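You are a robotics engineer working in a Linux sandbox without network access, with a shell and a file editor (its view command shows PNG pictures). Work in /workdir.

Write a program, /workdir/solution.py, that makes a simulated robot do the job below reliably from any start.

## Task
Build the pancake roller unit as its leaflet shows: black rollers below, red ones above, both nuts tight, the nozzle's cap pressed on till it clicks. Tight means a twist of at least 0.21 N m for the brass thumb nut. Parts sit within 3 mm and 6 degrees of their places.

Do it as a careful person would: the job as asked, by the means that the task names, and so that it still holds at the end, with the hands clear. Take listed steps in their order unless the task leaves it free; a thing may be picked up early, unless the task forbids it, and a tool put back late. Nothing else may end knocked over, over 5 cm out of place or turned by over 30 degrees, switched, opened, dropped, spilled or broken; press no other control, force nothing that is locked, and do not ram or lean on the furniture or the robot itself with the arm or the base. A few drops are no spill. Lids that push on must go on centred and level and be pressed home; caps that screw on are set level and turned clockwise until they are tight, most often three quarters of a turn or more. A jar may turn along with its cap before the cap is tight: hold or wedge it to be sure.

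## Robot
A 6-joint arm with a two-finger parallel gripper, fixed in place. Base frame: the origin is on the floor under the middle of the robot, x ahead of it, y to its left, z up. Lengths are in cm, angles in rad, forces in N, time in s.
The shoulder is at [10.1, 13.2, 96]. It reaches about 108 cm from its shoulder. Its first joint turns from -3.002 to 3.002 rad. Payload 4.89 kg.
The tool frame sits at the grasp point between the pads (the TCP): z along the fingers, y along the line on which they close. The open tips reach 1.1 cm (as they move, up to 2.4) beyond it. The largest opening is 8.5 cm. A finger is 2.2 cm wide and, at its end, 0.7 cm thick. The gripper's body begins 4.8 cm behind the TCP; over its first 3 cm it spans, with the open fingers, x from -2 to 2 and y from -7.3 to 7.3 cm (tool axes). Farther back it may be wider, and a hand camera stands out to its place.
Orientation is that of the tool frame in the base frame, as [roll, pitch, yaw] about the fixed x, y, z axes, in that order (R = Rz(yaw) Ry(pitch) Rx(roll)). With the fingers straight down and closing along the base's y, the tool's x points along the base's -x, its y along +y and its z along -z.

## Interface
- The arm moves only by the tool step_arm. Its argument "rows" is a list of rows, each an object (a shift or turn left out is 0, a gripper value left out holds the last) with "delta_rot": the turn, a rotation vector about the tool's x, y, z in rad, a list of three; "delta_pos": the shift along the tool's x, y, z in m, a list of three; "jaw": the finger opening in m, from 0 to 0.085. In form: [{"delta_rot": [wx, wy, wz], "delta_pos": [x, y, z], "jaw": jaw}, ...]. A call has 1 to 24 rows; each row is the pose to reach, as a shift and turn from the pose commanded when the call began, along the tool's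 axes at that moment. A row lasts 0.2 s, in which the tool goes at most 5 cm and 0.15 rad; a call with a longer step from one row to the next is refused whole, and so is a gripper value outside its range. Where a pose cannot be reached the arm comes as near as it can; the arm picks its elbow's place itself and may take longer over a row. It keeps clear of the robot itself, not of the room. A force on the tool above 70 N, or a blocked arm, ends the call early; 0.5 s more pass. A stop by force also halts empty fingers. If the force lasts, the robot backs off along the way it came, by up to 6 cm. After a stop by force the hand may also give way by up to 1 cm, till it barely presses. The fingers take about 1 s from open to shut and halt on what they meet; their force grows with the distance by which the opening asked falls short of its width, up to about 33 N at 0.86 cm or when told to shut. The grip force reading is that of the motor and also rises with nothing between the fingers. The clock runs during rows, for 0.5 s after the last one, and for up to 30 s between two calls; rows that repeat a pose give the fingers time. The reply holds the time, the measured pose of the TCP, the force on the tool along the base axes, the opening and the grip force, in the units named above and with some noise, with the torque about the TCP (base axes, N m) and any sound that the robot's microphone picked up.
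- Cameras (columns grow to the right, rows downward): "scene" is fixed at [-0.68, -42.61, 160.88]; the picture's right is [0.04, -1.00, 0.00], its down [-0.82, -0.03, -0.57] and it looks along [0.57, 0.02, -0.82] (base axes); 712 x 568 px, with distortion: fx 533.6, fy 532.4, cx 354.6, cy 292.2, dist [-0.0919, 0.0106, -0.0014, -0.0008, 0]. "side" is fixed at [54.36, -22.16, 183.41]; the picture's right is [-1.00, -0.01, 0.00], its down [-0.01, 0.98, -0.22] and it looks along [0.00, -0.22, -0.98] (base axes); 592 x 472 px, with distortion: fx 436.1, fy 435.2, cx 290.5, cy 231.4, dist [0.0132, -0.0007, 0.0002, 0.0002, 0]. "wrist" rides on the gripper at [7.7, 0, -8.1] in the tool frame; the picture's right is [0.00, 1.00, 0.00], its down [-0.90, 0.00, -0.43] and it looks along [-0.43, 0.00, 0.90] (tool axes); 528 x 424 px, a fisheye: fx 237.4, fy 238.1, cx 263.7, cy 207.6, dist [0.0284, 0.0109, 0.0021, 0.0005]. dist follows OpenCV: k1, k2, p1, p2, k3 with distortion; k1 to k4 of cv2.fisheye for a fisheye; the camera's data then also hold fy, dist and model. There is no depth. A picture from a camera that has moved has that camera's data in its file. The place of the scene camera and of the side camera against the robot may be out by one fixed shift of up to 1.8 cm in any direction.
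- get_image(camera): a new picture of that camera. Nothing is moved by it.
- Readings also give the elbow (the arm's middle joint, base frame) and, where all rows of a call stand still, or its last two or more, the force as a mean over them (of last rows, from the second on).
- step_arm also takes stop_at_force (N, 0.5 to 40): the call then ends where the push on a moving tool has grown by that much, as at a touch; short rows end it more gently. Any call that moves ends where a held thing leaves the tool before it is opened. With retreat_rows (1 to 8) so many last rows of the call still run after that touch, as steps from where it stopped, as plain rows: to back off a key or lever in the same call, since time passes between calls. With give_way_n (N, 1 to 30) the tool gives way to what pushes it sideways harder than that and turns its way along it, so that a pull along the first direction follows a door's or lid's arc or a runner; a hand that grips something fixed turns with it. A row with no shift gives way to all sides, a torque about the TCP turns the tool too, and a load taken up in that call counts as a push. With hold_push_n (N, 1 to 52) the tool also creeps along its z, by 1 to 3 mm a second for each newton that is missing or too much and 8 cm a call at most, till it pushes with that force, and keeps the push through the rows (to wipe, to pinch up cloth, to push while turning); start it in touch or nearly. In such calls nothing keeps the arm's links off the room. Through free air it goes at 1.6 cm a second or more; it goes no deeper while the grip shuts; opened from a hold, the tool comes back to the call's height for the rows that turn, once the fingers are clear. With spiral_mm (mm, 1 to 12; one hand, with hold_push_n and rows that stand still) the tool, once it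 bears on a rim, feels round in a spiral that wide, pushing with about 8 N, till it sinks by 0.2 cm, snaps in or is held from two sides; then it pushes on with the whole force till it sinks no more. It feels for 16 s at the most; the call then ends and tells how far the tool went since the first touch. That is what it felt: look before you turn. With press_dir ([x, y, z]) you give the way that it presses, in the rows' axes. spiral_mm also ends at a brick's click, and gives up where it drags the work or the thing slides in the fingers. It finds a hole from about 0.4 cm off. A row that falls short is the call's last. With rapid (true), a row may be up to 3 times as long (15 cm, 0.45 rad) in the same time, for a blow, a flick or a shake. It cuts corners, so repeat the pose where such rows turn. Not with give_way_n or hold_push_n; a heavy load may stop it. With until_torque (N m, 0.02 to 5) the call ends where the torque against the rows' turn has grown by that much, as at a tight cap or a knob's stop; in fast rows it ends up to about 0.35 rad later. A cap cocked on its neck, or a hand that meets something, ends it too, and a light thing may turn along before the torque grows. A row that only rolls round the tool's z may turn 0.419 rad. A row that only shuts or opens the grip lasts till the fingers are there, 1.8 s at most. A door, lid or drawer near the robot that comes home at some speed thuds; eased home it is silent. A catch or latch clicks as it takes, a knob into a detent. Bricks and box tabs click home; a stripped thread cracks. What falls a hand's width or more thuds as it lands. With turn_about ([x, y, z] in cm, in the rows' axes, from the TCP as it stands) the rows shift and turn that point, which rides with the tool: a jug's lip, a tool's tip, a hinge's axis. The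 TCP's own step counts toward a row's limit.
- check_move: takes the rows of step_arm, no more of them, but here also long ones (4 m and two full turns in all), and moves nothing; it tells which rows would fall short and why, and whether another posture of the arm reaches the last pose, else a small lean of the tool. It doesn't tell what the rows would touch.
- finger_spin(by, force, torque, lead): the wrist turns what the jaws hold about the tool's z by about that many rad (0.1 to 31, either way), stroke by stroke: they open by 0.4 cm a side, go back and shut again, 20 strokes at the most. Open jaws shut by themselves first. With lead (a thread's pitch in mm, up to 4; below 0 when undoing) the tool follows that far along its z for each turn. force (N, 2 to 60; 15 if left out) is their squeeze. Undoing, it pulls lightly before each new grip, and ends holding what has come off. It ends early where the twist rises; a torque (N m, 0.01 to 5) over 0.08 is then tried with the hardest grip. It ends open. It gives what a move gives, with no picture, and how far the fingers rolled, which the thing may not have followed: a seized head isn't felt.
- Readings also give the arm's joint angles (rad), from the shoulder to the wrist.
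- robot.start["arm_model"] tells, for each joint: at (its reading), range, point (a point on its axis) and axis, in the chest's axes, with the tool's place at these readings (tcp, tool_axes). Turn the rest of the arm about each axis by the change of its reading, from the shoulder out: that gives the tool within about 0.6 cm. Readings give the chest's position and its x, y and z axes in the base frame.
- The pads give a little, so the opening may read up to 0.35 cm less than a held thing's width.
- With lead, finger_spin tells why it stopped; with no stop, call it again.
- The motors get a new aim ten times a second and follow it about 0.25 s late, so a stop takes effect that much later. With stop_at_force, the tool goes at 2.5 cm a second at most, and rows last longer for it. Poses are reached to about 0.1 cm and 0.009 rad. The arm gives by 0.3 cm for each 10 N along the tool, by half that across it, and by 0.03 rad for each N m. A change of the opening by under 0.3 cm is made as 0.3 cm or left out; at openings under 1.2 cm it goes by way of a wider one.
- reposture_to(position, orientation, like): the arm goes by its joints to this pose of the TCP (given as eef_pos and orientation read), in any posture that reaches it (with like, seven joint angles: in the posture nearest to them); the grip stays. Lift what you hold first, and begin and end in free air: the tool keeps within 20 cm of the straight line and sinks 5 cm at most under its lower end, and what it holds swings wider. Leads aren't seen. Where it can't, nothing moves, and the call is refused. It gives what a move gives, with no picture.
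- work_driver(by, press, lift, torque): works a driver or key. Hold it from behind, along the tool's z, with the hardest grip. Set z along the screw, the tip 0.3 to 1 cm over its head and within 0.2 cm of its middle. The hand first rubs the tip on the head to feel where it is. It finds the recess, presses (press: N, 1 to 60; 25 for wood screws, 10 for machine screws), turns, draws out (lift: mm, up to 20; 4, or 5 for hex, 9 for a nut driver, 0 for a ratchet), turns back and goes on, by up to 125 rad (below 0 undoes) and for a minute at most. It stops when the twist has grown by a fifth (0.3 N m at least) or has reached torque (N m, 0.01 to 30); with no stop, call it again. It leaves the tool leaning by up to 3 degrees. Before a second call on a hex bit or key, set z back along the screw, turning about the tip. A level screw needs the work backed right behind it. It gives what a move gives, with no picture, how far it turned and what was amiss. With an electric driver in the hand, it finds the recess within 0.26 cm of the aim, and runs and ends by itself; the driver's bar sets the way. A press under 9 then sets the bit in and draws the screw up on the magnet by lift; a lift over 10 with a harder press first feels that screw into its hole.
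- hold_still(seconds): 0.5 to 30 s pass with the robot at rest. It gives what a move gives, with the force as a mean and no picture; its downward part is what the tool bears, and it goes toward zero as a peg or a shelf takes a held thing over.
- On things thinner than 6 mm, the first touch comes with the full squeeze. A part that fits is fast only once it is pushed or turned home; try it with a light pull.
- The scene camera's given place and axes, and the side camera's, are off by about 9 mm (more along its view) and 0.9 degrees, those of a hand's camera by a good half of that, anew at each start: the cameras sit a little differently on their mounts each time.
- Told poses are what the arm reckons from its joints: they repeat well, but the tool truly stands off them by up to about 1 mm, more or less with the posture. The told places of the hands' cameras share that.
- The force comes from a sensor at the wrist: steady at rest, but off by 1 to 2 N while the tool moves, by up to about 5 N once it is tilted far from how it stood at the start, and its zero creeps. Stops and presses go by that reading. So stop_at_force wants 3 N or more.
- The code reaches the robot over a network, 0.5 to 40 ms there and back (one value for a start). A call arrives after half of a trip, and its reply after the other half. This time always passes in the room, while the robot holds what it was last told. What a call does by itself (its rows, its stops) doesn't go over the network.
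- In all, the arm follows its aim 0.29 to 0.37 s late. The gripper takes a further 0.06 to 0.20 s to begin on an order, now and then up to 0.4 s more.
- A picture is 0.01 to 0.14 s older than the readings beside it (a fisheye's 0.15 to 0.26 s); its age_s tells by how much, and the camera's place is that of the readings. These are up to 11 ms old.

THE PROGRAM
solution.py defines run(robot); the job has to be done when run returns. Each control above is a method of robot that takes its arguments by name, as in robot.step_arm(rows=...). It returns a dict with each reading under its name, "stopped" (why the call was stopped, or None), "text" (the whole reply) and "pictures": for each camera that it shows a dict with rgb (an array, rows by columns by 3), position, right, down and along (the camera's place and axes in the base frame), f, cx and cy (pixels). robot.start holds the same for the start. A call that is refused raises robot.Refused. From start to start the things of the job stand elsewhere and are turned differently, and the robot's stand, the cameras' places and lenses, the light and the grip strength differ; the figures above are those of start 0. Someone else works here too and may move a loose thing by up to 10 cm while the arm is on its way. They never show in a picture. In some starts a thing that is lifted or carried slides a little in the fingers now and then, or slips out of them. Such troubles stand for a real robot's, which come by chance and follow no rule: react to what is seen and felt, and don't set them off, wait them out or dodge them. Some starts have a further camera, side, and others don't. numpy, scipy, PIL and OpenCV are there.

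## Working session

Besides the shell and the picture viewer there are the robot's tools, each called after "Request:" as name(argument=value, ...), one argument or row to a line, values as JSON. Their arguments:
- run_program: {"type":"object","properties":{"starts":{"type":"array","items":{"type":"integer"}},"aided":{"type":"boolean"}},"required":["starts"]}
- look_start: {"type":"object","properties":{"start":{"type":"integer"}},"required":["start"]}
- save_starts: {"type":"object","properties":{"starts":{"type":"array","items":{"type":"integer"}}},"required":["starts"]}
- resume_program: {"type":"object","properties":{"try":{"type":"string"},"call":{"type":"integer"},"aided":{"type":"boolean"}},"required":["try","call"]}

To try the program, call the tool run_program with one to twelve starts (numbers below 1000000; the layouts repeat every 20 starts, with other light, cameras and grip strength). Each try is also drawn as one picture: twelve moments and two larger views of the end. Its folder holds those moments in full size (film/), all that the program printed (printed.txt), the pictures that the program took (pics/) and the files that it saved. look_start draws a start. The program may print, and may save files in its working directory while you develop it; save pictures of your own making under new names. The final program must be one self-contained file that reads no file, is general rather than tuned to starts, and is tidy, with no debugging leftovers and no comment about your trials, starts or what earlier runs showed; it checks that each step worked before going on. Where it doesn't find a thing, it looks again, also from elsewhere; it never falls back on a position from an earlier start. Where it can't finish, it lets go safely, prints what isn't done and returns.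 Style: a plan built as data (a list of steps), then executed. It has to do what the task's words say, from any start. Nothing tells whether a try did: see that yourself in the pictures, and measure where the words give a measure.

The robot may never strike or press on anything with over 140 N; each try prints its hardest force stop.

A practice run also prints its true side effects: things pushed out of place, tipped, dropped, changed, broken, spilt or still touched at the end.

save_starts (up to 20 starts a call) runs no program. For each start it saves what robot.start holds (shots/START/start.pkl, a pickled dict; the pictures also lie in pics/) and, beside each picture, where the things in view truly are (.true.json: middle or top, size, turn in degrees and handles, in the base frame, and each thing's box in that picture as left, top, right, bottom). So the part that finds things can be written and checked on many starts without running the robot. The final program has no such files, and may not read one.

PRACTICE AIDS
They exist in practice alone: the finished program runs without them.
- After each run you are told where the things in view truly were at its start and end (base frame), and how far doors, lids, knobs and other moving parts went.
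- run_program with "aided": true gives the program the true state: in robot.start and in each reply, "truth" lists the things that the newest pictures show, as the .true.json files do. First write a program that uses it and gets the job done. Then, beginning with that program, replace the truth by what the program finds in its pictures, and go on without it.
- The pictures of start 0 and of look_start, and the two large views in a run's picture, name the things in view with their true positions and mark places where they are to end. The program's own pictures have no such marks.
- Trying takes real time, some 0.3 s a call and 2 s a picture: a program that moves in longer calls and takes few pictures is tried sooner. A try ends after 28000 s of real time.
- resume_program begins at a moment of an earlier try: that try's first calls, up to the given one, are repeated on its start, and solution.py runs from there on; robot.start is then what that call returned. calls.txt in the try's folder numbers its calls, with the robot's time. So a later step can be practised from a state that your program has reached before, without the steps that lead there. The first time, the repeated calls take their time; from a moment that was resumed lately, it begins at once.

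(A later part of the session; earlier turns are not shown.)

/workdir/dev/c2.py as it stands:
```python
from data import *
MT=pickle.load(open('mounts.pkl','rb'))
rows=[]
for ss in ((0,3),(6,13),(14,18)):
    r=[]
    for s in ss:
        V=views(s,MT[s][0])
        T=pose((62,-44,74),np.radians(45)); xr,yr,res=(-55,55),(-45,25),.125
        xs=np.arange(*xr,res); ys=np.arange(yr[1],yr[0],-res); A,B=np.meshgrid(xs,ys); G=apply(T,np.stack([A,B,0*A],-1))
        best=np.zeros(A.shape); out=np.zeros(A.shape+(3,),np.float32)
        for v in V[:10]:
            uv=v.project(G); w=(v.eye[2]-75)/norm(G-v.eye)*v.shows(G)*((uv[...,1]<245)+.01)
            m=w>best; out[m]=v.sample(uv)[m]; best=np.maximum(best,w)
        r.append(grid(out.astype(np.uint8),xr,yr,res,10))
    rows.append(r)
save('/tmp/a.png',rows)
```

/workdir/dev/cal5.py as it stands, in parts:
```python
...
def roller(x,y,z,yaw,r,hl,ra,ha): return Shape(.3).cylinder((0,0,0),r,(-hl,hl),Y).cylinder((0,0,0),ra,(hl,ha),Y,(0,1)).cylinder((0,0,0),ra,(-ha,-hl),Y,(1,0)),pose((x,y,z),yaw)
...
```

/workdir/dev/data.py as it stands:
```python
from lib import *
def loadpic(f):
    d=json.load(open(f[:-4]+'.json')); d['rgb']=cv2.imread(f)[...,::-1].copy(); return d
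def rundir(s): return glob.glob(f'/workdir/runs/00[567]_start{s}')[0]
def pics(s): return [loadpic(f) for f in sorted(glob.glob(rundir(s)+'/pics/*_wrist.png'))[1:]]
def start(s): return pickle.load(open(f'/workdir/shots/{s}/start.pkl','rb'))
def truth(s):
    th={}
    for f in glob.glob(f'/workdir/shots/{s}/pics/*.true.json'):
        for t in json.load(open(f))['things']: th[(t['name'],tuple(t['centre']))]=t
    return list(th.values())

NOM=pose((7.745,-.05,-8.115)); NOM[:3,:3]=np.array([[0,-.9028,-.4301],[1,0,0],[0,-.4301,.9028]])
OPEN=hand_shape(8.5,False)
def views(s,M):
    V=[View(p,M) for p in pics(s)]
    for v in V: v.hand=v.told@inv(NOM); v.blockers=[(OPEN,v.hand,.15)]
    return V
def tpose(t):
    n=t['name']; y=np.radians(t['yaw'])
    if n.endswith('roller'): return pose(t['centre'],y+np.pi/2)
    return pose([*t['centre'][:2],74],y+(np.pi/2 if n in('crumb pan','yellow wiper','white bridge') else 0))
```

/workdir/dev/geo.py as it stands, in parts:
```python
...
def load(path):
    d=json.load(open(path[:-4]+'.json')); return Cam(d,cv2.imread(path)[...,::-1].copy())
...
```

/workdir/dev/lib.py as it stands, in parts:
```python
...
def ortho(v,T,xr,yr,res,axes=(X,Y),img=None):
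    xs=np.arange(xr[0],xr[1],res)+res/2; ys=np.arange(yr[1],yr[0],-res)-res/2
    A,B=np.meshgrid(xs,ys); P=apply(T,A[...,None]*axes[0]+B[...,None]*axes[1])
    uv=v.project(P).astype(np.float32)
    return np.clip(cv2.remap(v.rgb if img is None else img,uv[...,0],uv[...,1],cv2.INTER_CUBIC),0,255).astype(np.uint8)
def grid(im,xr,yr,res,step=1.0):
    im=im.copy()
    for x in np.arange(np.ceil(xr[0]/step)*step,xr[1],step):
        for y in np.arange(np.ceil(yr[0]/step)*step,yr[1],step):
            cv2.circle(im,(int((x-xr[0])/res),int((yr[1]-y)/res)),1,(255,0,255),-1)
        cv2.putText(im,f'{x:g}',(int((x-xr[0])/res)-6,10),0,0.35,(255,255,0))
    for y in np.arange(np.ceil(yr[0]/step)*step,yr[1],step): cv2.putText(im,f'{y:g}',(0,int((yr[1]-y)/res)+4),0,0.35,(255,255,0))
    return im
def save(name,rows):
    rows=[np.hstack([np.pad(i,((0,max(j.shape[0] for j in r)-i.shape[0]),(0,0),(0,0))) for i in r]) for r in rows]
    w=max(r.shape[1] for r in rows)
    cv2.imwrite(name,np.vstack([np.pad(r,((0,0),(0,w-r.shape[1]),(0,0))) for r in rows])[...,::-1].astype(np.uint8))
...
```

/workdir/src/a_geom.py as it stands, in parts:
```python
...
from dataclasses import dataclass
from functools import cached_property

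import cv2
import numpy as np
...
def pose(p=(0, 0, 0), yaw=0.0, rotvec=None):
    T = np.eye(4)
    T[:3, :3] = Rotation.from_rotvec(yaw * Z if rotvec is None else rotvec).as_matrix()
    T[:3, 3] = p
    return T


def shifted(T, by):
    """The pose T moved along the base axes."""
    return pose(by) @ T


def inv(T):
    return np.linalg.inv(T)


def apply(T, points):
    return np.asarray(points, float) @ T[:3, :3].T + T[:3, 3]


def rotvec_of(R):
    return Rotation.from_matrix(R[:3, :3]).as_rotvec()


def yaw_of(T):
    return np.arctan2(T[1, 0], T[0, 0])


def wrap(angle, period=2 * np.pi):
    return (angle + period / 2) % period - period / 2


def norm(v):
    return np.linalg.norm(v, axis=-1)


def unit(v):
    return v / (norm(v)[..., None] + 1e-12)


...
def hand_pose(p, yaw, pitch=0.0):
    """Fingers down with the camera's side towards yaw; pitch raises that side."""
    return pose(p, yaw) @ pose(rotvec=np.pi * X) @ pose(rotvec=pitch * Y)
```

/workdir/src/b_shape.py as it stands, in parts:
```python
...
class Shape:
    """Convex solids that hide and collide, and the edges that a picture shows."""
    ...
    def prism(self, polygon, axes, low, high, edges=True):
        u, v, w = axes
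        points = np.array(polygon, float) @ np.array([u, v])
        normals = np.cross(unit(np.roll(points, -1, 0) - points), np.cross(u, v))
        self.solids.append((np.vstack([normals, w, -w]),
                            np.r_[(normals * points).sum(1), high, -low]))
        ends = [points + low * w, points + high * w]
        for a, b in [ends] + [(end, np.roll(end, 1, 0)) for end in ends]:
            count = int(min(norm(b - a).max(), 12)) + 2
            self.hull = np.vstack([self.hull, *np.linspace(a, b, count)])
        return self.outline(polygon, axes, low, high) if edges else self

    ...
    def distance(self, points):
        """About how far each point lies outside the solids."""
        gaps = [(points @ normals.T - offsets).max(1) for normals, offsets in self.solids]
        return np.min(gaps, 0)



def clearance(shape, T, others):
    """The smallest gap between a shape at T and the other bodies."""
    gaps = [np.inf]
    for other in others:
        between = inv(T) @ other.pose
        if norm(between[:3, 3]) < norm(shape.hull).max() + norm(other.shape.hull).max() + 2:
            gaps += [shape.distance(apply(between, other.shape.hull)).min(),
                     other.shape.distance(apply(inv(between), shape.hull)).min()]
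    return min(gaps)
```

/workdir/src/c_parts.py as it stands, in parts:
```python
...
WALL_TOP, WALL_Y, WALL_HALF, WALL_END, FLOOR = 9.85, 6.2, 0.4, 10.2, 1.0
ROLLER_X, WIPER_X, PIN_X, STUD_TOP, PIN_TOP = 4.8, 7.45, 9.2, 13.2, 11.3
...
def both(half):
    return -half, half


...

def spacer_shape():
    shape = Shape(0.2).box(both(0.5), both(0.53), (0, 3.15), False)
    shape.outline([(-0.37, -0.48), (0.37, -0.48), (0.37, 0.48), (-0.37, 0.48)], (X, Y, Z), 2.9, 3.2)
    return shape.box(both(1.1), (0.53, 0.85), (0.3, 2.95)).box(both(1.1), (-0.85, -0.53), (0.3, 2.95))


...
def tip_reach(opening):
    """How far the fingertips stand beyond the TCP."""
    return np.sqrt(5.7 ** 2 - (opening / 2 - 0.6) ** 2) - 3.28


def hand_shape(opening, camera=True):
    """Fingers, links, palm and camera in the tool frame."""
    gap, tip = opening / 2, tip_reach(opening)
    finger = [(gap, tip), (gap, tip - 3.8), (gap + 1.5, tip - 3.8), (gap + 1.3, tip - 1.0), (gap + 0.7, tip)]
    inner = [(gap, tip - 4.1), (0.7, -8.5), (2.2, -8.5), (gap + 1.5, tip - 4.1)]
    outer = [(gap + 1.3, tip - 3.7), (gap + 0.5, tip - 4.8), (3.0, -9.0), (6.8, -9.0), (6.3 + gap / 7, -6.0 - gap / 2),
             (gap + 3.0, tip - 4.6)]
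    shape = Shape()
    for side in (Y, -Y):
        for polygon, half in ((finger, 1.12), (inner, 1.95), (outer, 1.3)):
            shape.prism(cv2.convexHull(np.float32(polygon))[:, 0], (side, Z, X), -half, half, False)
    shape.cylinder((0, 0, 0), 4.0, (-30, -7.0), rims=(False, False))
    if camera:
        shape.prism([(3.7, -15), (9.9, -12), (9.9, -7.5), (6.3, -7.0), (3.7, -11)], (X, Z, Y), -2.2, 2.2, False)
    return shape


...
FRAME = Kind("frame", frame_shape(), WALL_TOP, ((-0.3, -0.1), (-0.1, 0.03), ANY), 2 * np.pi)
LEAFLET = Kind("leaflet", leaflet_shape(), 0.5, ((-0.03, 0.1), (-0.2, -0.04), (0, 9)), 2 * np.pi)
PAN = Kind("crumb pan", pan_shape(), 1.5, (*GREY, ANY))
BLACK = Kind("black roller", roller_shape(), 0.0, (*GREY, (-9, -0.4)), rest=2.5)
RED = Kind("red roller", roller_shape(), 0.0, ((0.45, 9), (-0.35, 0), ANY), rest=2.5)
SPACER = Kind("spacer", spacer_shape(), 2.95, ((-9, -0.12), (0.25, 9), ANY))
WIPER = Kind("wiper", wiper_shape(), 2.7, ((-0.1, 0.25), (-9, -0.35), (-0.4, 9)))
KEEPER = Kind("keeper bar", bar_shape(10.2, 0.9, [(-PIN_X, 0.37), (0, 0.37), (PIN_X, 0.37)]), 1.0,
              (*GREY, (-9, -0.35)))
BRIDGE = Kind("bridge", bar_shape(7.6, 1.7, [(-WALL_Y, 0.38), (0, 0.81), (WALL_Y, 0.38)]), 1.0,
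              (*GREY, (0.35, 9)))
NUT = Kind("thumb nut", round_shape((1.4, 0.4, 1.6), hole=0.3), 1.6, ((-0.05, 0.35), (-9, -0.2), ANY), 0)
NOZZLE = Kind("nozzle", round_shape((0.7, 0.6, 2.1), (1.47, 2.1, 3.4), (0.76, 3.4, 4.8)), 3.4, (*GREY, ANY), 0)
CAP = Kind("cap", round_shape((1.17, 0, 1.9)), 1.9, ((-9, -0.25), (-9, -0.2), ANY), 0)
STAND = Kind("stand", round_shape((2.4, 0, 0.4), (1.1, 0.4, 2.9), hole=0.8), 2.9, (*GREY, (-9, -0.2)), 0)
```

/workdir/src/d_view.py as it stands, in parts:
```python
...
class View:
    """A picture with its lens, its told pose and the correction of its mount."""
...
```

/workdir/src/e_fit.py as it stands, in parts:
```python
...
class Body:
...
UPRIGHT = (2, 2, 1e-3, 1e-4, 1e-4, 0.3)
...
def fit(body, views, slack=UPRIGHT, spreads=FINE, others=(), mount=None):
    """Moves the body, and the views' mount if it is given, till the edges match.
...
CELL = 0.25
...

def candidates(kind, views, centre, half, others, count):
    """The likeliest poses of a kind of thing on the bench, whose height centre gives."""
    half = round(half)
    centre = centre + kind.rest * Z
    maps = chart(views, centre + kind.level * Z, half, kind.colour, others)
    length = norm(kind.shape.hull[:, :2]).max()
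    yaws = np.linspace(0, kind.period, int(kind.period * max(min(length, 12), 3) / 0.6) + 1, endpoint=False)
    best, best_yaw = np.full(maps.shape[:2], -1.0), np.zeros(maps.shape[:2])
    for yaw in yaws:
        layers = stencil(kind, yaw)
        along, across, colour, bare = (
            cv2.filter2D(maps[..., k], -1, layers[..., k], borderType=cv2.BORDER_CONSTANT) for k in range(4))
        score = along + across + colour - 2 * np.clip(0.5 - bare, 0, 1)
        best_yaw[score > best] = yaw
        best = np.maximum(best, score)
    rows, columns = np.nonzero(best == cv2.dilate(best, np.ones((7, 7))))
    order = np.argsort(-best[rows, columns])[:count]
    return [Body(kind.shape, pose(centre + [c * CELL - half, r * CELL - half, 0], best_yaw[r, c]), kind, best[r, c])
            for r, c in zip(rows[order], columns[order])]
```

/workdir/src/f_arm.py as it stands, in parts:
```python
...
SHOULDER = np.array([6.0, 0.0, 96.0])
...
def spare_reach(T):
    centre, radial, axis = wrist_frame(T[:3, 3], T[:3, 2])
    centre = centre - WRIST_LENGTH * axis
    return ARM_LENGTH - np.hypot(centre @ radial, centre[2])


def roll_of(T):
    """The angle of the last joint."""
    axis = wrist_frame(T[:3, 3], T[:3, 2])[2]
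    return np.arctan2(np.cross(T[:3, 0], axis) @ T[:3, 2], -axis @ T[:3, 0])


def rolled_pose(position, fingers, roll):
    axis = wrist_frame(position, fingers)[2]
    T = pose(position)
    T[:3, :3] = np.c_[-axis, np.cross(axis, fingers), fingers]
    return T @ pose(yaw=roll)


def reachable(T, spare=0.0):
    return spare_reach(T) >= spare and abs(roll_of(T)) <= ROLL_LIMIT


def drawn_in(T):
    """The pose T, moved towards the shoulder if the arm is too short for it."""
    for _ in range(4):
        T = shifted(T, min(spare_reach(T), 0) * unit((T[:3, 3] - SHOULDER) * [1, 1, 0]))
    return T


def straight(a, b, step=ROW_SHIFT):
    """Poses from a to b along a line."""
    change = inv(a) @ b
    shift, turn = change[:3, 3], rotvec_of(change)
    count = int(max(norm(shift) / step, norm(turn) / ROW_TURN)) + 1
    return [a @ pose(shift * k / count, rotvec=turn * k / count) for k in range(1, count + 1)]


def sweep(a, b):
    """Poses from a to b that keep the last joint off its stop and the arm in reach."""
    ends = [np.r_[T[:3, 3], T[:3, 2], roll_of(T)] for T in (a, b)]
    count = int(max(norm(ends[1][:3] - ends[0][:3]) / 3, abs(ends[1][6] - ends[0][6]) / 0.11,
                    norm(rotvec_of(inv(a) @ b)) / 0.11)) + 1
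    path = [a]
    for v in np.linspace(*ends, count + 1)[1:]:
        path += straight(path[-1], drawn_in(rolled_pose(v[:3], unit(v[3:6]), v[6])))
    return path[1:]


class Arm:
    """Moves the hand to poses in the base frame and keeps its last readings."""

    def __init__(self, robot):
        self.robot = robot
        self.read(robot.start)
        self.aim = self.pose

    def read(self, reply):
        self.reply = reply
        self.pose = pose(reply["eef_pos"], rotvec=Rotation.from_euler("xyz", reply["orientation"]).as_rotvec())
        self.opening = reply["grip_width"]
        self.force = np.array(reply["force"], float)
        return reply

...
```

```bash
cd /workdir; python3 - <<'E'
s=open('src/e_fit.py').read()
s=s.replace('''    rows, columns = np.nonzero(best == cv2.dilate(best, np.ones((7, 7))))
    order = np.argsort(-best[rows, columns])[:count]
    return [Body(kind.shape, pose(centre + [c * CELL - half, r * CELL - half, 0], best_yaw[r, c]), kind, best[r, c])
            for r, c in zip(rows[order], columns[order])]
''','''    rows, columns = np.nonzero(best == cv2.dilate(best, np.ones((5, 5))))
    for i in np.argsort(-best[rows, columns])[:300]:
        r, c = rows[i], columns[i]
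        T = pose(centre + [c * CELL - half, r * CELL - half, 0], best_yaw[r, c])
        if clearance(kind.shape, T, others) > -0.3:
            yield Body(kind.shape, T, kind, best[r, c])


def find(kind, count, views, centre, half, others):
    """Up to count things of a kind that the views show within half of centre."""
    tried = list(islice(candidates(kind, views, centre, half, others), count + (16 if kind is NOZZLE else 6)))
    for body in tried:
        support = fit(body, views, UPRIGHT, (3, 2, 1.5, 1), others)
        body.merit = body.merit + 2 * support if support > 0.35 else 0
    found = []
    for body in sorted(tried, key=lambda body: -body.merit):
        if body.merit > 0 and len(found) < count and clearance(body.shape, body.pose, others + found) > -0.3:
            found.append(body)
    return found
''').replace("half, others, count):\n    \"\"\"The likeliest poses of a kind of thing on the bench, whose height centre gives.","half, others):\n    \"\"\"Poses of a kind of thing on the bench, whose height centre gives, likeliest first.")
open('src/e_fit.py','w').write(s)
s=open('src/a_geom.py').read()
s=s.replace("from functools import cached_property\n","from functools import cached_property\nfrom itertools import islice\n")
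open('src/a_geom.py','w').write(s)
s=open('src/c_parts.py').read()
s=s.replace('''def spacer_shape''','''def cradle_shape():
    """The piece of rack round one roller."""
    shape = Shape().box(both(7.0), both(3.1), (-2.5, -2.1), False)
    return shape.box((5.6, 7.0), both(3.1), (-2.5, -0.6), False).box((-7.0, -5.6), both(3.1), (-2.5, -0.6), False)


def spacer_shape''')
open('src/c_parts.py','w').write(s)
E
cat > dev/c5.py <<'E'
from data import *
import sys,time
cv2.setNumThreads(1)
MT=pickle.load(open('mounts.pkl','rb'))
np.set_printoptions(suppress=True,linewidth=200,precision=2)
NM={PAN:'crumb pan',BLACK:'black roller',RED:'red roller',SPACER:'blue spacer',WIPER:'yellow wiper',KEEPER:'keeper bar',BRIDGE:'white bridge',NUT:'brass thumb nut',NOZZLE:'batter nozzle',FRAME:'roller frame',CAP:'',STAND:'',LEAFLET:''}
for s in map(int,sys.argv[1:]):
    V=views(s,MT[s][0]); F=Body(FRAME.shape,MT[s][1],FRAME); tr=truth(s); others=[F]; o=[]
    for k,n in ((LEAFLET,1),(RED,2),(BLACK,2),(SPACER,4),(WIPER,1),(CAP,1),(NUT,2),(BRIDGE,1),(PAN,1),(KEEPER,2),(STAND,1),(NOZZLE,1)):
        C=find(k,n+1,V,F.pose[:3,3],58,others); o.append(k.name[:3].upper())
        for i,c in enumerate(C):
            ok=any(t['name']==NM[k] and norm(c.pose[:2,3]-t['centre'][:2])<.6 for t in tr)
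            o.append(f"({c.merit:.1f}{'!'*ok})" if i==n else f"{c.merit:.1f}"+'?'*(not ok and NM[k]!='' and k is not NUT))
        others+=C[:n]
        if k is BLACK: others+=[Body(cradle_shape(),b.pose) for b in others if b.kind in(RED,BLACK)]
    print(s,*o,flush=True)
    pickle.dump([(b.kind.name,b.pose) for b in others if b.kind],open(f'found{s}.pkl','wb'))
E
cd dev; export OMP_NUM_THREADS=1 OPENBLAS_NUM_THREADS=1; (timeout 560 python3 c5.py 0 1 2 3 4 5 6 7 8 9 >/tmp/o1 & timeout 560 python3 c5.py 10 11 12 13 14 15 16 17 18 19 > /tmp/o2; wait); cat /tmp/o1 /tmp/o2
```

```text
0 LEA 3.2 (2.7) RED 3.1 3.0 (2.0) BLA 2.7 2.5 SPA 3.0 2.8 2.8 2.6 (1.5) WIP 3.2 CAP 3.4 (1.7) THU 3.2 3.1 BRI 3.3 (2.4) CRU 2.8 KEE 3.5 3.2 (2.0) STA 2.7 NOZ 2.3 (1.6)
1 LEA 3.2 (2.6) RED 2.9 2.8 (1.9) BLA 2.7 2.4 SPA 2.7 2.6 2.5 2.1 WIP 3.3 CAP 3.5 (1.7) THU 3.2 3.0 BRI 3.1 (1.7) CRU 2.5 KEE 3.4 3.2 (1.9) STA 2.5 NOZ 2.3
2 LEA 3.2 (2.7) RED 2.9 2.9 (1.6) BLA 2.3 2.1 SPA 2.8 2.8 2.8 2.5 WIP 3.3 CAP 3.3 (1.7) THU 3.1 3.1 (1.3) BRI 3.1 (2.2) CRU 2.5 KEE 3.5 3.3 (2.1) STA 2.8 NOZ 1.9
3 LEA 3.1 (2.4) RED 3.1 3.1 (2.0) BLA 2.6 1.9? SPA 3.0 2.9 2.9 2.8 (1.6) WIP 3.4 CAP 3.4 (1.7) THU 3.3 3.2 (1.8) BRI 3.3 (2.3) CRU 2.8 (2.2) KEE 3.4 3.3 (2.0) STA 2.6 NOZ 2.5 (1.9)
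4 LEA 3.2 (2.5) RED 3.1 3.0 (1.9) BLA 2.7 2.6 SPA 2.9 2.7 2.7 2.7 (1.5) WIP 3.4 CAP 3.4 (1.6) THU 3.2 3.1 BRI 3.4 (1.5) CRU 2.7 (1.7) KEE 3.4 3.2 (2.4) STA 2.8 (1.6) NOZ 2.6 (1.6)
5 LEA 3.0 (2.3) RED 2.5 2.5 BLA 1.8 SPA 2.4 2.4 2.3 2.2 WIP 2.9 CAP 3.0 (1.5) THU 2.8 2.4 (1.4) BRI 3.2 (2.2) CRU 2.2 KEE 3.2 3.2 (1.9) STA 2.2 NOZ 1.9
6 LEA 3.3 (2.7) RED 2.9 2.9 BLA 2.5 SPA 3.0 2.9 2.8 2.7 (1.5) WIP 3.4 (1.3) CAP 3.4 (1.6) THU 3.1 3.1 (1.7) BRI 3.5 (1.8) CRU 2.6 (1.7) KEE 3.3 3.2 (2.0) STA 2.7 (1.6) NOZ 2.1 (1.7)
7 LEA 3.1 (2.6) RED 3.1 3.0 (1.9) BLA 2.6 SPA 3.0 2.8 2.8 WIP 3.2 (1.3) CAP 3.5 (1.7) THU 3.4 3.2 BRI 3.6 (1.8) CRU 2.9 KEE 3.5 3.4 (2.2) STA 2.6 NOZ 2.5 (1.8)
8 LEA 3.0 (2.4) RED 3.0 2.8 (1.9) BLA 2.7 1.8? SPA 2.8 2.7 2.6 2.6 WIP 3.4 CAP 3.2 (1.5) THU 3.1 3.0 (1.6) BRI 3.6 (2.0) CRU 2.7 (1.8) KEE 3.4 3.4 (2.9) STA 2.5 NOZ 2.3 (1.8)
9 LEA 3.3 (2.7) RED 3.1 2.9 (1.9) BLA 2.8 2.5 SPA 2.8 2.8 2.7 2.7 WIP 3.3 CAP 3.5 (1.6) THU 3.2 2.9 (1.8) BRI 3.4 (1.5) CRU 2.6 KEE 3.6 3.3 (2.1) STA 2.7 NOZ 2.4 (1.6)
10 LEA 3.3 (2.6) RED 3.0 2.9 (1.9) BLA 2.6 2.5 SPA 2.8 2.7 2.7 2.7 WIP 3.4 CAP 3.5 (1.4) THU 3.3 2.9 (1.6) BRI 3.5 (1.8) CRU 2.5 KEE 3.5 3.3 (2.0) STA 2.7 NOZ 2.3 (1.8)
11 LEA 3.2 (2.4) RED 3.0 2.9 (1.4) BLA 2.6 1.8? SPA 2.9 2.7 2.7 2.5 WIP 3.5 CAP 3.4 (1.6) THU 3.1 3.0 (1.5) BRI 3.5 (1.8) CRU 2.4 KEE 3.4 3.3 (2.0) STA 2.6 NOZ 2.0 (1.5)
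12 LEA 3.0 (2.4) RED 2.6 2.5 (1.6) BLA 2.4 SPA 2.4 2.3 2.3 2.2 WIP 3.3 CAP 3.3 (1.5) THU 2.8 2.7 (1.5) BRI 2.8 (2.0) CRU 2.4 KEE 3.1 3.0 (1.7) STA 2.4 NOZ 2.1
13 LEA 3.1 (2.6) RED 3.0 2.9 (1.9) BLA 2.6 SPA 2.7 2.6 2.6 2.5 WIP 3.4 CAP 3.5 (1.6) THU 3.1 3.0 (1.7) BRI 3.3 (1.7) CRU 2.5 KEE 3.3 3.3 (1.9) STA 2.7 NOZ 2.1
14 LEA 3.3 (2.7) RED 3.1 3.0 (2.0) BLA 2.5 2.2 SPA 2.9 2.8 2.8 2.6 (1.5) WIP 3.5 CAP 3.5 (1.6) THU 3.2 3.2 (1.0) BRI 3.6 (2.6) CRU 2.6 KEE 3.3 3.2 (1.7) STA 2.6 (1.7) NOZ 2.0 (1.8)
15 LEA 3.0 (2.4) RED 3.2 3.1 (1.9) BLA 2.7 1.8? SPA 2.9 2.9 2.9 2.8 (1.7) WIP 3.5 CAP 3.5 (1.6) THU 3.2 2.6 (1.8) BRI 3.6 (1.9) CRU 2.6 KEE 3.5 3.3 (2.0) STA 2.7 NOZ 2.5 (1.9)
16 LEA 3.1 (2.4) RED 3.1 3.0 (1.9) BLA 2.6 2.4 SPA 3.1 3.0 2.9 1.6? (1.5) WIP 3.5 CAP 3.4 (1.7) THU 3.2 2.9 (1.6) BRI 3.6 (1.8) CRU 2.7 (1.6) KEE 3.5 3.4 (2.1) STA 2.6 NOZ 2.7 (1.7)
17 LEA 3.1 (2.4) RED 2.8 2.8 (1.7) BLA 2.5 SPA 2.5 2.5 2.5 WIP 3.4 CAP 3.1 (1.6) THU 2.9 2.8 (1.6) BRI 3.3 (1.7) CRU 2.4 KEE 3.3 3.1 (2.1) STA 2.5 NOZ 2.0 (1.7)
18 LEA 2.9 (2.2) RED 3.1 3.1 (2.1) BLA 2.8 2.6 SPA 2.8 2.7 2.2? 2.1? (1.4) WIP 3.2 CAP 3.2 (1.8) THU 3.3 3.1 (1.0) BRI 3.6 (2.4) CRU 2.6 KEE 3.4 3.4 (2.1) STA 2.6 NOZ 2.5 (1.9)
19 LEA 3.2 (2.6) RED 2.9 2.8 BLA 2.6 2.4 SPA 2.8 2.8 2.6 2.6 WIP 3.2 CAP 3.3 (1.6) THU 3.1 3.0 BRI 3.5 (2.5) CRU 2.6 KEE 3.3 3.1 (2.7) STA 2.8 (1.5) NOZ 2.4 (1.6)
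```

```bash
cd /workdir; python3 - <<'E'
s=open('src/f_arm.py').read()
a=s.index('def rolled_pose'); b=s.index('def reachable')
s=s[:a]+s[b:]
a=s.index('def sweep'); b=s.index('class Arm')
s=s[:a]+'''def joined(poses):
    return [T for a, b in zip(poses, poses[1:]) for T in straight(a, b)]


def upward(T, height):
    """Poses from T up by height, drawn in where the arm is too short."""
    return [T] + [drawn_in(shifted(T, h * Z)) for h in np.linspace(0, height, int(height / 2.5) + 2)[1:]]


def sweep(a, b):
    """Poses from a to b that turn the way which keeps the last joint off its stop."""
    short, paths = wrap(yaw_of(b) - yaw_of(a)), []
    for turn in (short, short - np.copysign(2 * np.pi, short)):
        lean = rotvec_of(inv(a) @ pose(yaw=-turn) @ b)
        count = int(max(norm((b - a)[:3, 3]) / 3.3, (abs(turn) + norm(lean)) / 0.13)) + 1
        path = []
        for t in np.linspace(0, 1, count + 1):
            T = pose(yaw=t * turn) @ a @ pose(rotvec=t * lean)
            T[:3, 3] = (a + t * (b - a))[:3, 3]
            path.append(drawn_in(T))
        paths.append(path)
    return min(paths, key=lambda path: np.abs(np.diff([roll_of(T) for T in path])).max() > np.pi)


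'''+s[b:]
s=s.replace('''        self.force = np.array(reply["force"], float)
''','')
open('src/f_arm.py','w').write(s)
s=open('src/b_shape.py').read()
s=s.replace('''        if norm(between[:3, 3]) < norm(shape.hull).max() + norm(other.shape.hull).max() + 2:
            gaps += [shape.distance(apply(between, other.shape.hull)).min(),
                     other.shape.distance(apply(inv(between), shape.hull)).min()]
    return min(gaps)''','''        for solid, points in ((shape, apply(between, other.shape.hull)),
                              (other.shape, apply(inv(between), shape.hull))):
            near = ((points > solid.hull.min(0) - 3) & (points < solid.hull.max(0) + 3)).all(1)
            gaps.append(solid.distance(points[near]).min(initial=3))
    return min(gaps)''').replace("gaps = [np.inf]","gaps = [3.0]").replace("the other bodies.","the other bodies, up to 3 cm.")
s=s.replace("min(norm(b - a).max(), 12)) + 2","min(norm(b - a).max(), 24)) + 2")
open('src/b_shape.py','w').write(s)
s=open('src/c_parts.py').read()
s=s.replace("def hand_shape(","@lru_cache(maxsize=None)\ndef hand_shape(").replace("(-30, -7.0)","(-22, -7.0)")
open('src/c_parts.py','w').write(s)
s=open('src/a_geom.py').read()
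s=s.replace("import cached_property","import cached_property, lru_cache").replace("import islice","import islice, product")
open('src/a_geom.py','w').write(s)
E
cat > src/g_grip.py <<'E'


# ------------------------------------------------------------------- grips

@dataclass(eq=False)
class Grip:
    """How a kind of part is taken: across its y, with the tool's x along its x."""
    width: float
    tips: float  # height of the fingertips in the part
    play: float = 1.4  # how much wider the fingers come down
    offsets: tuple = (0.0,)  # where along the part it may be taken
    squeeze: float = 0.9

    def tool(self, offset, pitch):
        """The tool's pose in the part."""
        tips = (offset, 0, self.tips + 0.9 * abs(np.sin(pitch)))
        return hand_pose(tips, 0, pitch) @ pose(-tip_reach(self.width) * Z)


GRIPS = {
    PAN: Grip(0.5, 0.6, 2.0, (0, 1, 2, -1)),
    BLACK: Grip(3.6, -0.7, 1.2, (0, 1, -1, 2, -2)),
    RED: Grip(3.6, -0.7, 1.2, (0, 1, -1, 2, -2)),
    SPACER: Grip(1.7, 1.75),
    WIPER: Grip(1.2, 1.95, offsets=(0, 1.5, -1.5, 3, -3)),
    KEEPER: Grip(1.8, 0.2, offsets=(0, 1.5, -1.5, 4, -4, 7, -7)),
    BRIDGE: Grip(3.4, 0.2, offsets=(0, 2, -2, 4, -4)),
    NUT: Grip(2.8, 0.5),
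    NOZZLE: Grip(2.94, 2.3, 1.0),
    CAP: Grip(2.34, 0.5, squeeze=0.4),
}
PITCHES = (0, 0.15, -0.15, 0.3, -0.3, 0.45, -0.45, 0.6, -0.6)
RELEASE = 0.7


def twins(kind, T):
    """The poses in which a part looks as it does at T."""
    count = round(2 * np.pi / kind.period) if kind.period else 24
    return [T @ pose(yaw=2 * np.pi * k / count) for k in range(count)]


def effort(tool, opening, rise, others):
    """How awkward it is to bring the hand straight down by rise to a pose."""
    if not all(reachable(T, 0.3) for T in (tool, shifted(tool, rise * Z))):
        return np.inf
    hand = hand_shape(round(opening, 1))
    gap = min(clearance(hand, T, others) for T in upward(tool, 7.4))
    return np.inf if gap < 0.05 else 2 * max(0, 0.8 - gap) + 0.03 * roll_of(tool) ** 2


def easiest(kind, T, tool, opening, rise, others):
    """The twin of T that the hand serves most easily, after its effort."""
    return min(((effort(twin @ tool, opening, rise, others), twin) for twin in twins(kind, T)),
               key=lambda option: option[0])


def choose_grip(part, others, seat=None, rise=2.5, upright=False):
    """The part's pose and the tool's pose in it for the easiest grip that also suits the seat."""
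    grip, best = GRIPS[part.kind], (np.inf, None)
    options = sorted((2 * abs(pitch) + 0.25 * abs(offset), offset, pitch)
                     for offset, pitch in product(grip.offsets, PITCHES[:1] if upright else PITCHES))
    for cost, offset, pitch in options:
        tool = grip.tool(offset, pitch)
        if cost < best[0]:
            pick, T = easiest(part.kind, part.pose, tool, grip.width + grip.play, 2.5, others)
            cost += pick
        if cost < best[0] and seat is not None:
            cost += easiest(part.kind, seat, tool, grip.width + RELEASE, rise, others)[0]
        if cost < best[0]:
            best = cost, (T, tool)
    return best[1]
E
cat > src/i_plan.py <<'E'


# -------------------------------------------------------------------- plan

@dataclass(eq=False)
class Step:
    kind: Kind
    seat: np.ndarray  # the part's place in the frame
    entry: float  # the height in the frame at which its origin first meets the unit
    finish: object = None  # what is done once it is there
    short: float = 0.0  # how far above its seat the hand has to leave it


ACROSS = np.pi / 2
SIDES = (-1, 1)
PLAN = [
    Step(PAN, pose((0, 0, FLOOR), ACROSS), STUD_TOP),
    *[Step(BLACK, pose((x * ROLLER_X, 0, 5.05), ACROSS), WALL_TOP + 0.5) for x in SIDES],
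    *[Step(SPACER, pose((x * ROLLER_X, y * WALL_Y, 5.55)), WALL_TOP) for x in SIDES for y in SIDES],
    *[Step(RED, pose((x * ROLLER_X, 0, 9.25), ACROSS), WALL_TOP + 0.5) for x in SIDES],
    Step(WIPER, pose((WIPER_X, 0, 7.05), ACROSS), WALL_TOP, short=1.75),
    *[Step(KEEPER, pose((0, y * WALL_Y, WALL_TOP)), STUD_TOP) for y in SIDES],
    Step(BRIDGE, pose((0, 0, 10.85), ACROSS), STUD_TOP),
    *[Step(NUT, pose((0, y * WALL_Y, 11.85)), STUD_TOP) for y in SIDES],
    Step(NOZZLE, pose((0, 0, 9.75)), 11.85),
    Step(CAP, pose((0, 0, 13.15)), 14.55),
]
E
cat > dev/p1.py <<'E'
from data import *
import time
KN={k.name:k for k in (FRAME,LEAFLET,STAND,*GRIPS)}
NM={'crumb pan':PAN,'black roller':BLACK,'red roller':RED,'blue spacer':SPACER}
for s in range(20):
    t0=time.time()
    B=[Body(KN[n].shape,T,KN[n]) for n,T in pickle.load(open(f'found{s}.pkl','rb')) if KN[n] not in NM.values()]
    B+=[Body(NM[t['name']].shape,tpose(t),NM[t['name']]) for t in truth(s) if t['name'] in NM]
    B+=[Body(cradle_shape(),b.pose) for b in B if b.kind in (RED,BLACK)]
    F=B[0]; loose=[b for b in B if b.kind in GRIPS]; o=[]
    for st in PLAN:
        p=min([b for b in loose if b.kind is st.kind],key=lambda b:norm(b.pose[:2,3]-SHOULDER[:2])); loose.remove(p)
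        oth=[b for b in B if b is not p]; seat=shifted(F.pose@st.seat,st.short*Z)
        r=choose_grip(p,oth,seat,st.entry-st.seat[2,3]-st.short+.7,st.kind in(NUT,CAP)); tag=''
        if r is None: r=choose_grip(p,oth); tag='R'
        if r is None: o.append(st.kind.name[:3]+':NONE')
        else:
            pit=np.arcsin(r[1][2,0]); off=apply(r[1],tip_reach(GRIPS[p.kind].width)*Z)[0]
            if tag or abs(pit)>.01 or abs(off)>.01: o.append(f'{st.kind.name[:3]}:{tag}{pit:.2f}/{off:.0f}')
        p.pose=F.pose@st.seat
    print(s,f'{norm(F.pose[:2,3]-SHOULDER[:2]):.0f}',f'{time.time()-t0:.0f}s',*o,flush=True)
E
cd dev; export OMP_NUM_THREADS=1 OPENBLAS_NUM_THREADS=1; timeout 570 python3 p1.py
```

```text
0 74 16s cru:R0.00/0 spa:0.30/0 red:0.00/2 wip:R0.00/0 kee:-0.30/0 cap:R-0.15/0
1 63 17s cru:R0.00/0 spa:0.15/0 wip:R0.00/0
2 75 16s cru:R0.00/0 bla:0.00/1 wip:R0.00/0 noz:-0.15/0
3 75 19s cru:R0.00/0 wip:R0.00/0 bri:NONE
4 74 19s cru:R0.00/0 bla:-0.15/0 red:0.00/2 wip:R0.00/0 kee:-0.15/0
5 74 17s cru:R0.00/0 bla:0.00/1 spa:0.15/0 wip:R0.00/0
6 74 14s cru:R0.00/0 bla:-0.15/0 spa:0.15/0 red:0.00/1 wip:R0.00/0 kee:-0.45/0
7 67 18s cru:R0.00/0 wip:R0.00/0
8 80 17s cru:R0.00/0 bla:-0.15/0 wip:R0.00/0
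9 78 16s cru:R0.00/0 bla:-0.30/1 spa:0.45/0 spa:0.30/0 red:-0.15/0 wip:R0.00/0
10 83 20s cru:R0.00/0 bla:-0.15/0 red:0.00/2 red:0.00/1 wip:R0.00/0 kee:-0.15/0
11 71 18s cru:R0.00/0 spa:-0.15/0 spa:0.45/0 wip:R0.00/0
12 75 18s cru:R0.00/0 bla:-0.15/0 wip:R0.00/0
13 72 16s cru:R0.00/0 spa:0.15/0 wip:R0.00/0 kee:-0.30/0
14 72 16s cru:R0.00/0 spa:0.15/0 wip:R0.00/0
15 71 18s cru:R0.00/0 spa:NONE wip:R0.00/0
16 67 18s cru:R0.00/0 red:0.30/0 wip:R0.00/0
17 72 20s cru:R0.00/0 spa:0.15/0 spa:0.15/0 spa:0.15/0 wip:R0.00/0 cap:R-0.15/0
18 63 19s cru:R0.00/0 spa:0.15/0 spa:-0.15/0 wip:R0.00/0
19 81 16s cru:R0.00/0 bla:0.00/1 bla:-0.45/0 spa:-0.30/0 red:-0.15/1 wip:R0.00/0 kee:-0.60/7
```

```bash
cd /workdir/dev; cat > p2.py <<'E'
from data import *
np.set_printoptions(suppress=True,linewidth=200,precision=2)
KN={k.name:k for k in (FRAME,LEAFLET,STAND,*GRIPS)}
NM={'crumb pan':PAN,'black roller':BLACK,'red roller':RED,'blue spacer':SPACER}
def world(s):
    B=[Body(KN[n].shape,T,KN[n]) for n,T in pickle.load(open(f'found{s}.pkl','rb')) if KN[n] not in NM.values()]
    B+=[Body(NM[t['name']].shape,tpose(t),NM[t['name']]) for t in truth(s) if t['name'] in NM]
    return B
if __name__=='__main__':
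    B=world(0); F=B[0]
    for p in (0,.15,-.15,-.3):
        print(p,[round(clearance(hand_shape(1.2),F.pose@PLAN[0].seat@GRIPS[PAN].tool(o,p),[F]),2) for o in (0,1,2,2.4,-1)])
    for s,k in ((3,BRIDGE),(15,SPACER)):
        B=world(s)
        for b in B:
            if b.kind is k:
                d=b.pose[:2,3]-SHOULDER[:2]; print(s,b.pose[:3,3],norm(d),np.degrees(wrap(yaw_of(b.pose)-np.arctan2(d[1],d[0]),np.pi)))
                g=GRIPS[k]
                for T in twins(k,b.pose):
                    for o,p in ((0,0),(0,.3),(0,-.3),(4,-.6),(-4,.6))[:5 if k is BRIDGE else 3]:
                        H=T@g.tool(o,p); cl=[(round(min(clearance(hand_shape(round(g.width+g.play,1)),U,[x]) for U in upward(H,7.4)),2),x.kind.name) for x in B if x is not b]
                        if k is BRIDGE or min(cl)[0]<.3: print('  ',o,p,round(spare_reach(shifted(H,2.5*Z)),1),round(roll_of(H),2),min(cl))
E
python3 p2.py; python3 - <<'E'
exec(open('/workdir/dev/c2.py').read().replace("((0,3),(6,13),(14,18))","((15,9),(11,19))"))
E
```

```text
0 [np.float64(-1.36), np.float64(-0.52), np.float64(-0.1), np.float64(-0.48), np.float64(-2.01)]
0.15 [np.float64(-0.86), np.float64(-1.06), np.float64(-0.57), np.float64(-0.27), np.float64(-0.84)]
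-0.15 [np.float64(-0.25), np.float64(-0.84), np.float64(-1.79), np.float64(-2.18), np.float64(-1.16)]
-0.3 [np.float64(-1.65), np.float64(-2.58), np.float64(-2.75), np.float64(-2.63), np.float64(-0.73)]
3 [ 62.8  -80.93  74.  ] 98.87332835700528 82.5128037279656
   0 0 -7.3 1.57 (np.float64(-0.51), 'leaflet')
   0 0.3 -6.5 1.48 (np.float64(2.46), 'leaflet')
   0 -0.3 -8.5 1.65 (np.float64(-4.02), 'leaflet')
   4 -0.6 -11.4 1.79 (np.float64(-4.65), 'leaflet')
   -4 0.6 -6.5 1.33 (3.0, 'black roller')
   0 0 -7.3 -1.58 (3.0, 'black roller')
   0 0.3 -8.5 -1.49 (np.float64(-0.58), 'leaflet')
   0 -0.3 -6.5 -1.66 (3.0, 'black roller')
   4 -0.6 -6.5 -1.81 (3.0, 'black roller')
   -4 0.6 -11.4 -1.35 (np.float64(-4.44), 'leaflet')
15 [ 58.4 -32.   74. ] 61.39837131390376 61.41187081011599
   0 0 30.3 -1.29 (np.float64(-1.04), 'frame')
   0 0.3 26.0 -1.15 (np.float64(-1.27), 'frame')
   0 -0.3 33.9 -1.42 (np.float64(-0.73), 'frame')
   0 0 30.3 1.85 (np.float64(-1.04), 'frame')
   0 0.3 33.9 1.73 (np.float64(-0.73), 'frame')
   0 -0.3 26.0 1.99 (np.float64(-1.27), 'frame')
15 [ 31.1 -64.   74. ] 68.74598170075106 4.5855091289652306
15 [ 24.1 -59.1  74. ] 61.80954618827095 53.97223870252844
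15 [ 41.2 -64.5  74. ] 73.47986118658636 -64.62290580012657
```

View /tmp/a.png

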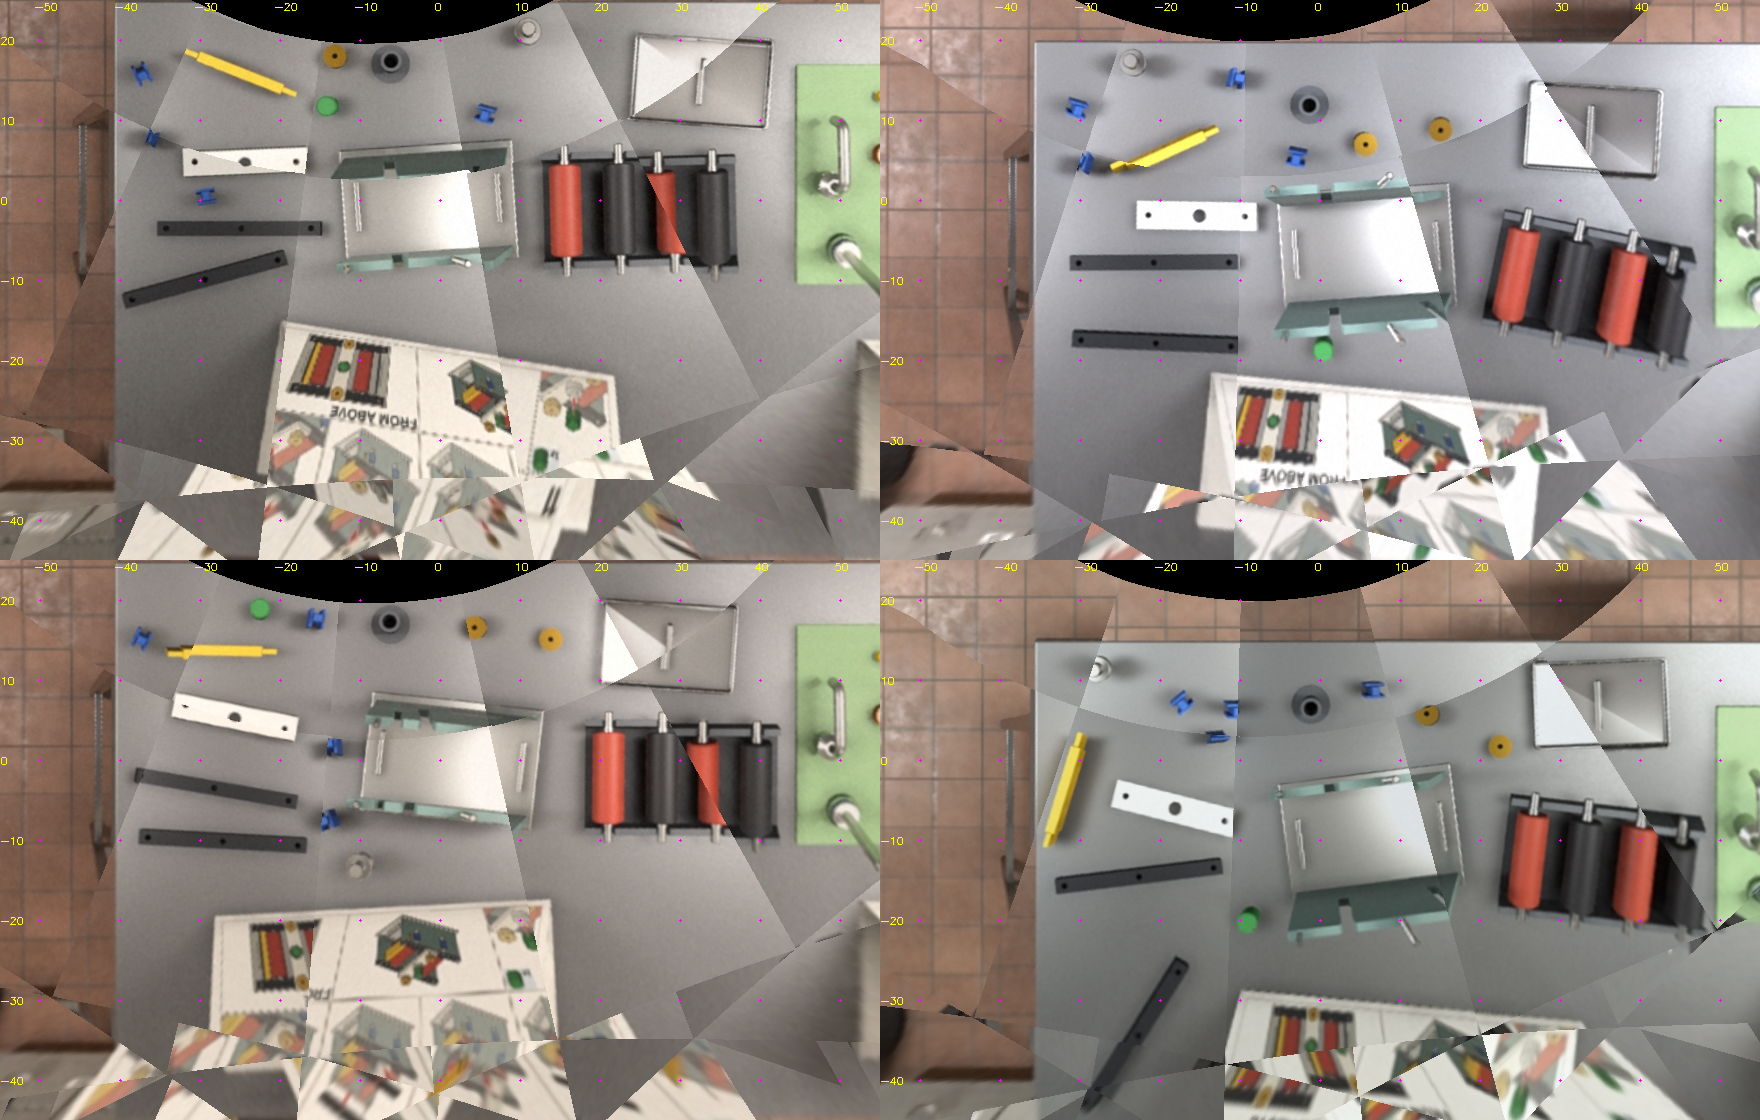

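```bash
cd /workdir/dev; cat > v5.py <<'E'
from lib import *
L=pickle.load(open('../runs/004_start0/log.pkl','rb'))
ims=[]
for i in (13,14,15,16):
    v=View(L[i][1]); o=L[i][2]; H=pose(o['eef_pos'],rotvec=Rotation.from_euler('xyz',o['orientation']).as_rotvec())
    d=unit(apply(inv(H),v.eye)); print(i,d,o['grip_width'])
    ax=(X,-Z) if abs(d[1])>abs(d[0]) else (Y,-Z)
    xr,yr,res=(-12,14),(-4,22),.05
    ims.append(grid(np.clip(ortho(v,H,xr,yr,res,ax)*1.8,0,255).astype(np.uint8),xr,yr,res,2))
save('/tmp/a.png',[ims[:2],ims[2:]])
E
python3 v5.py
```

```text
13 [ 0.40573064 -0.42264061 -0.8104058 ] 2.57
14 [-0.03950959  0.43096568 -0.90150295] 2.57
15 [ 0.42615578  0.40383346 -0.80951207] 2.57
16 [-0.42858761 -0.03821577 -0.90269165] 2.57
```

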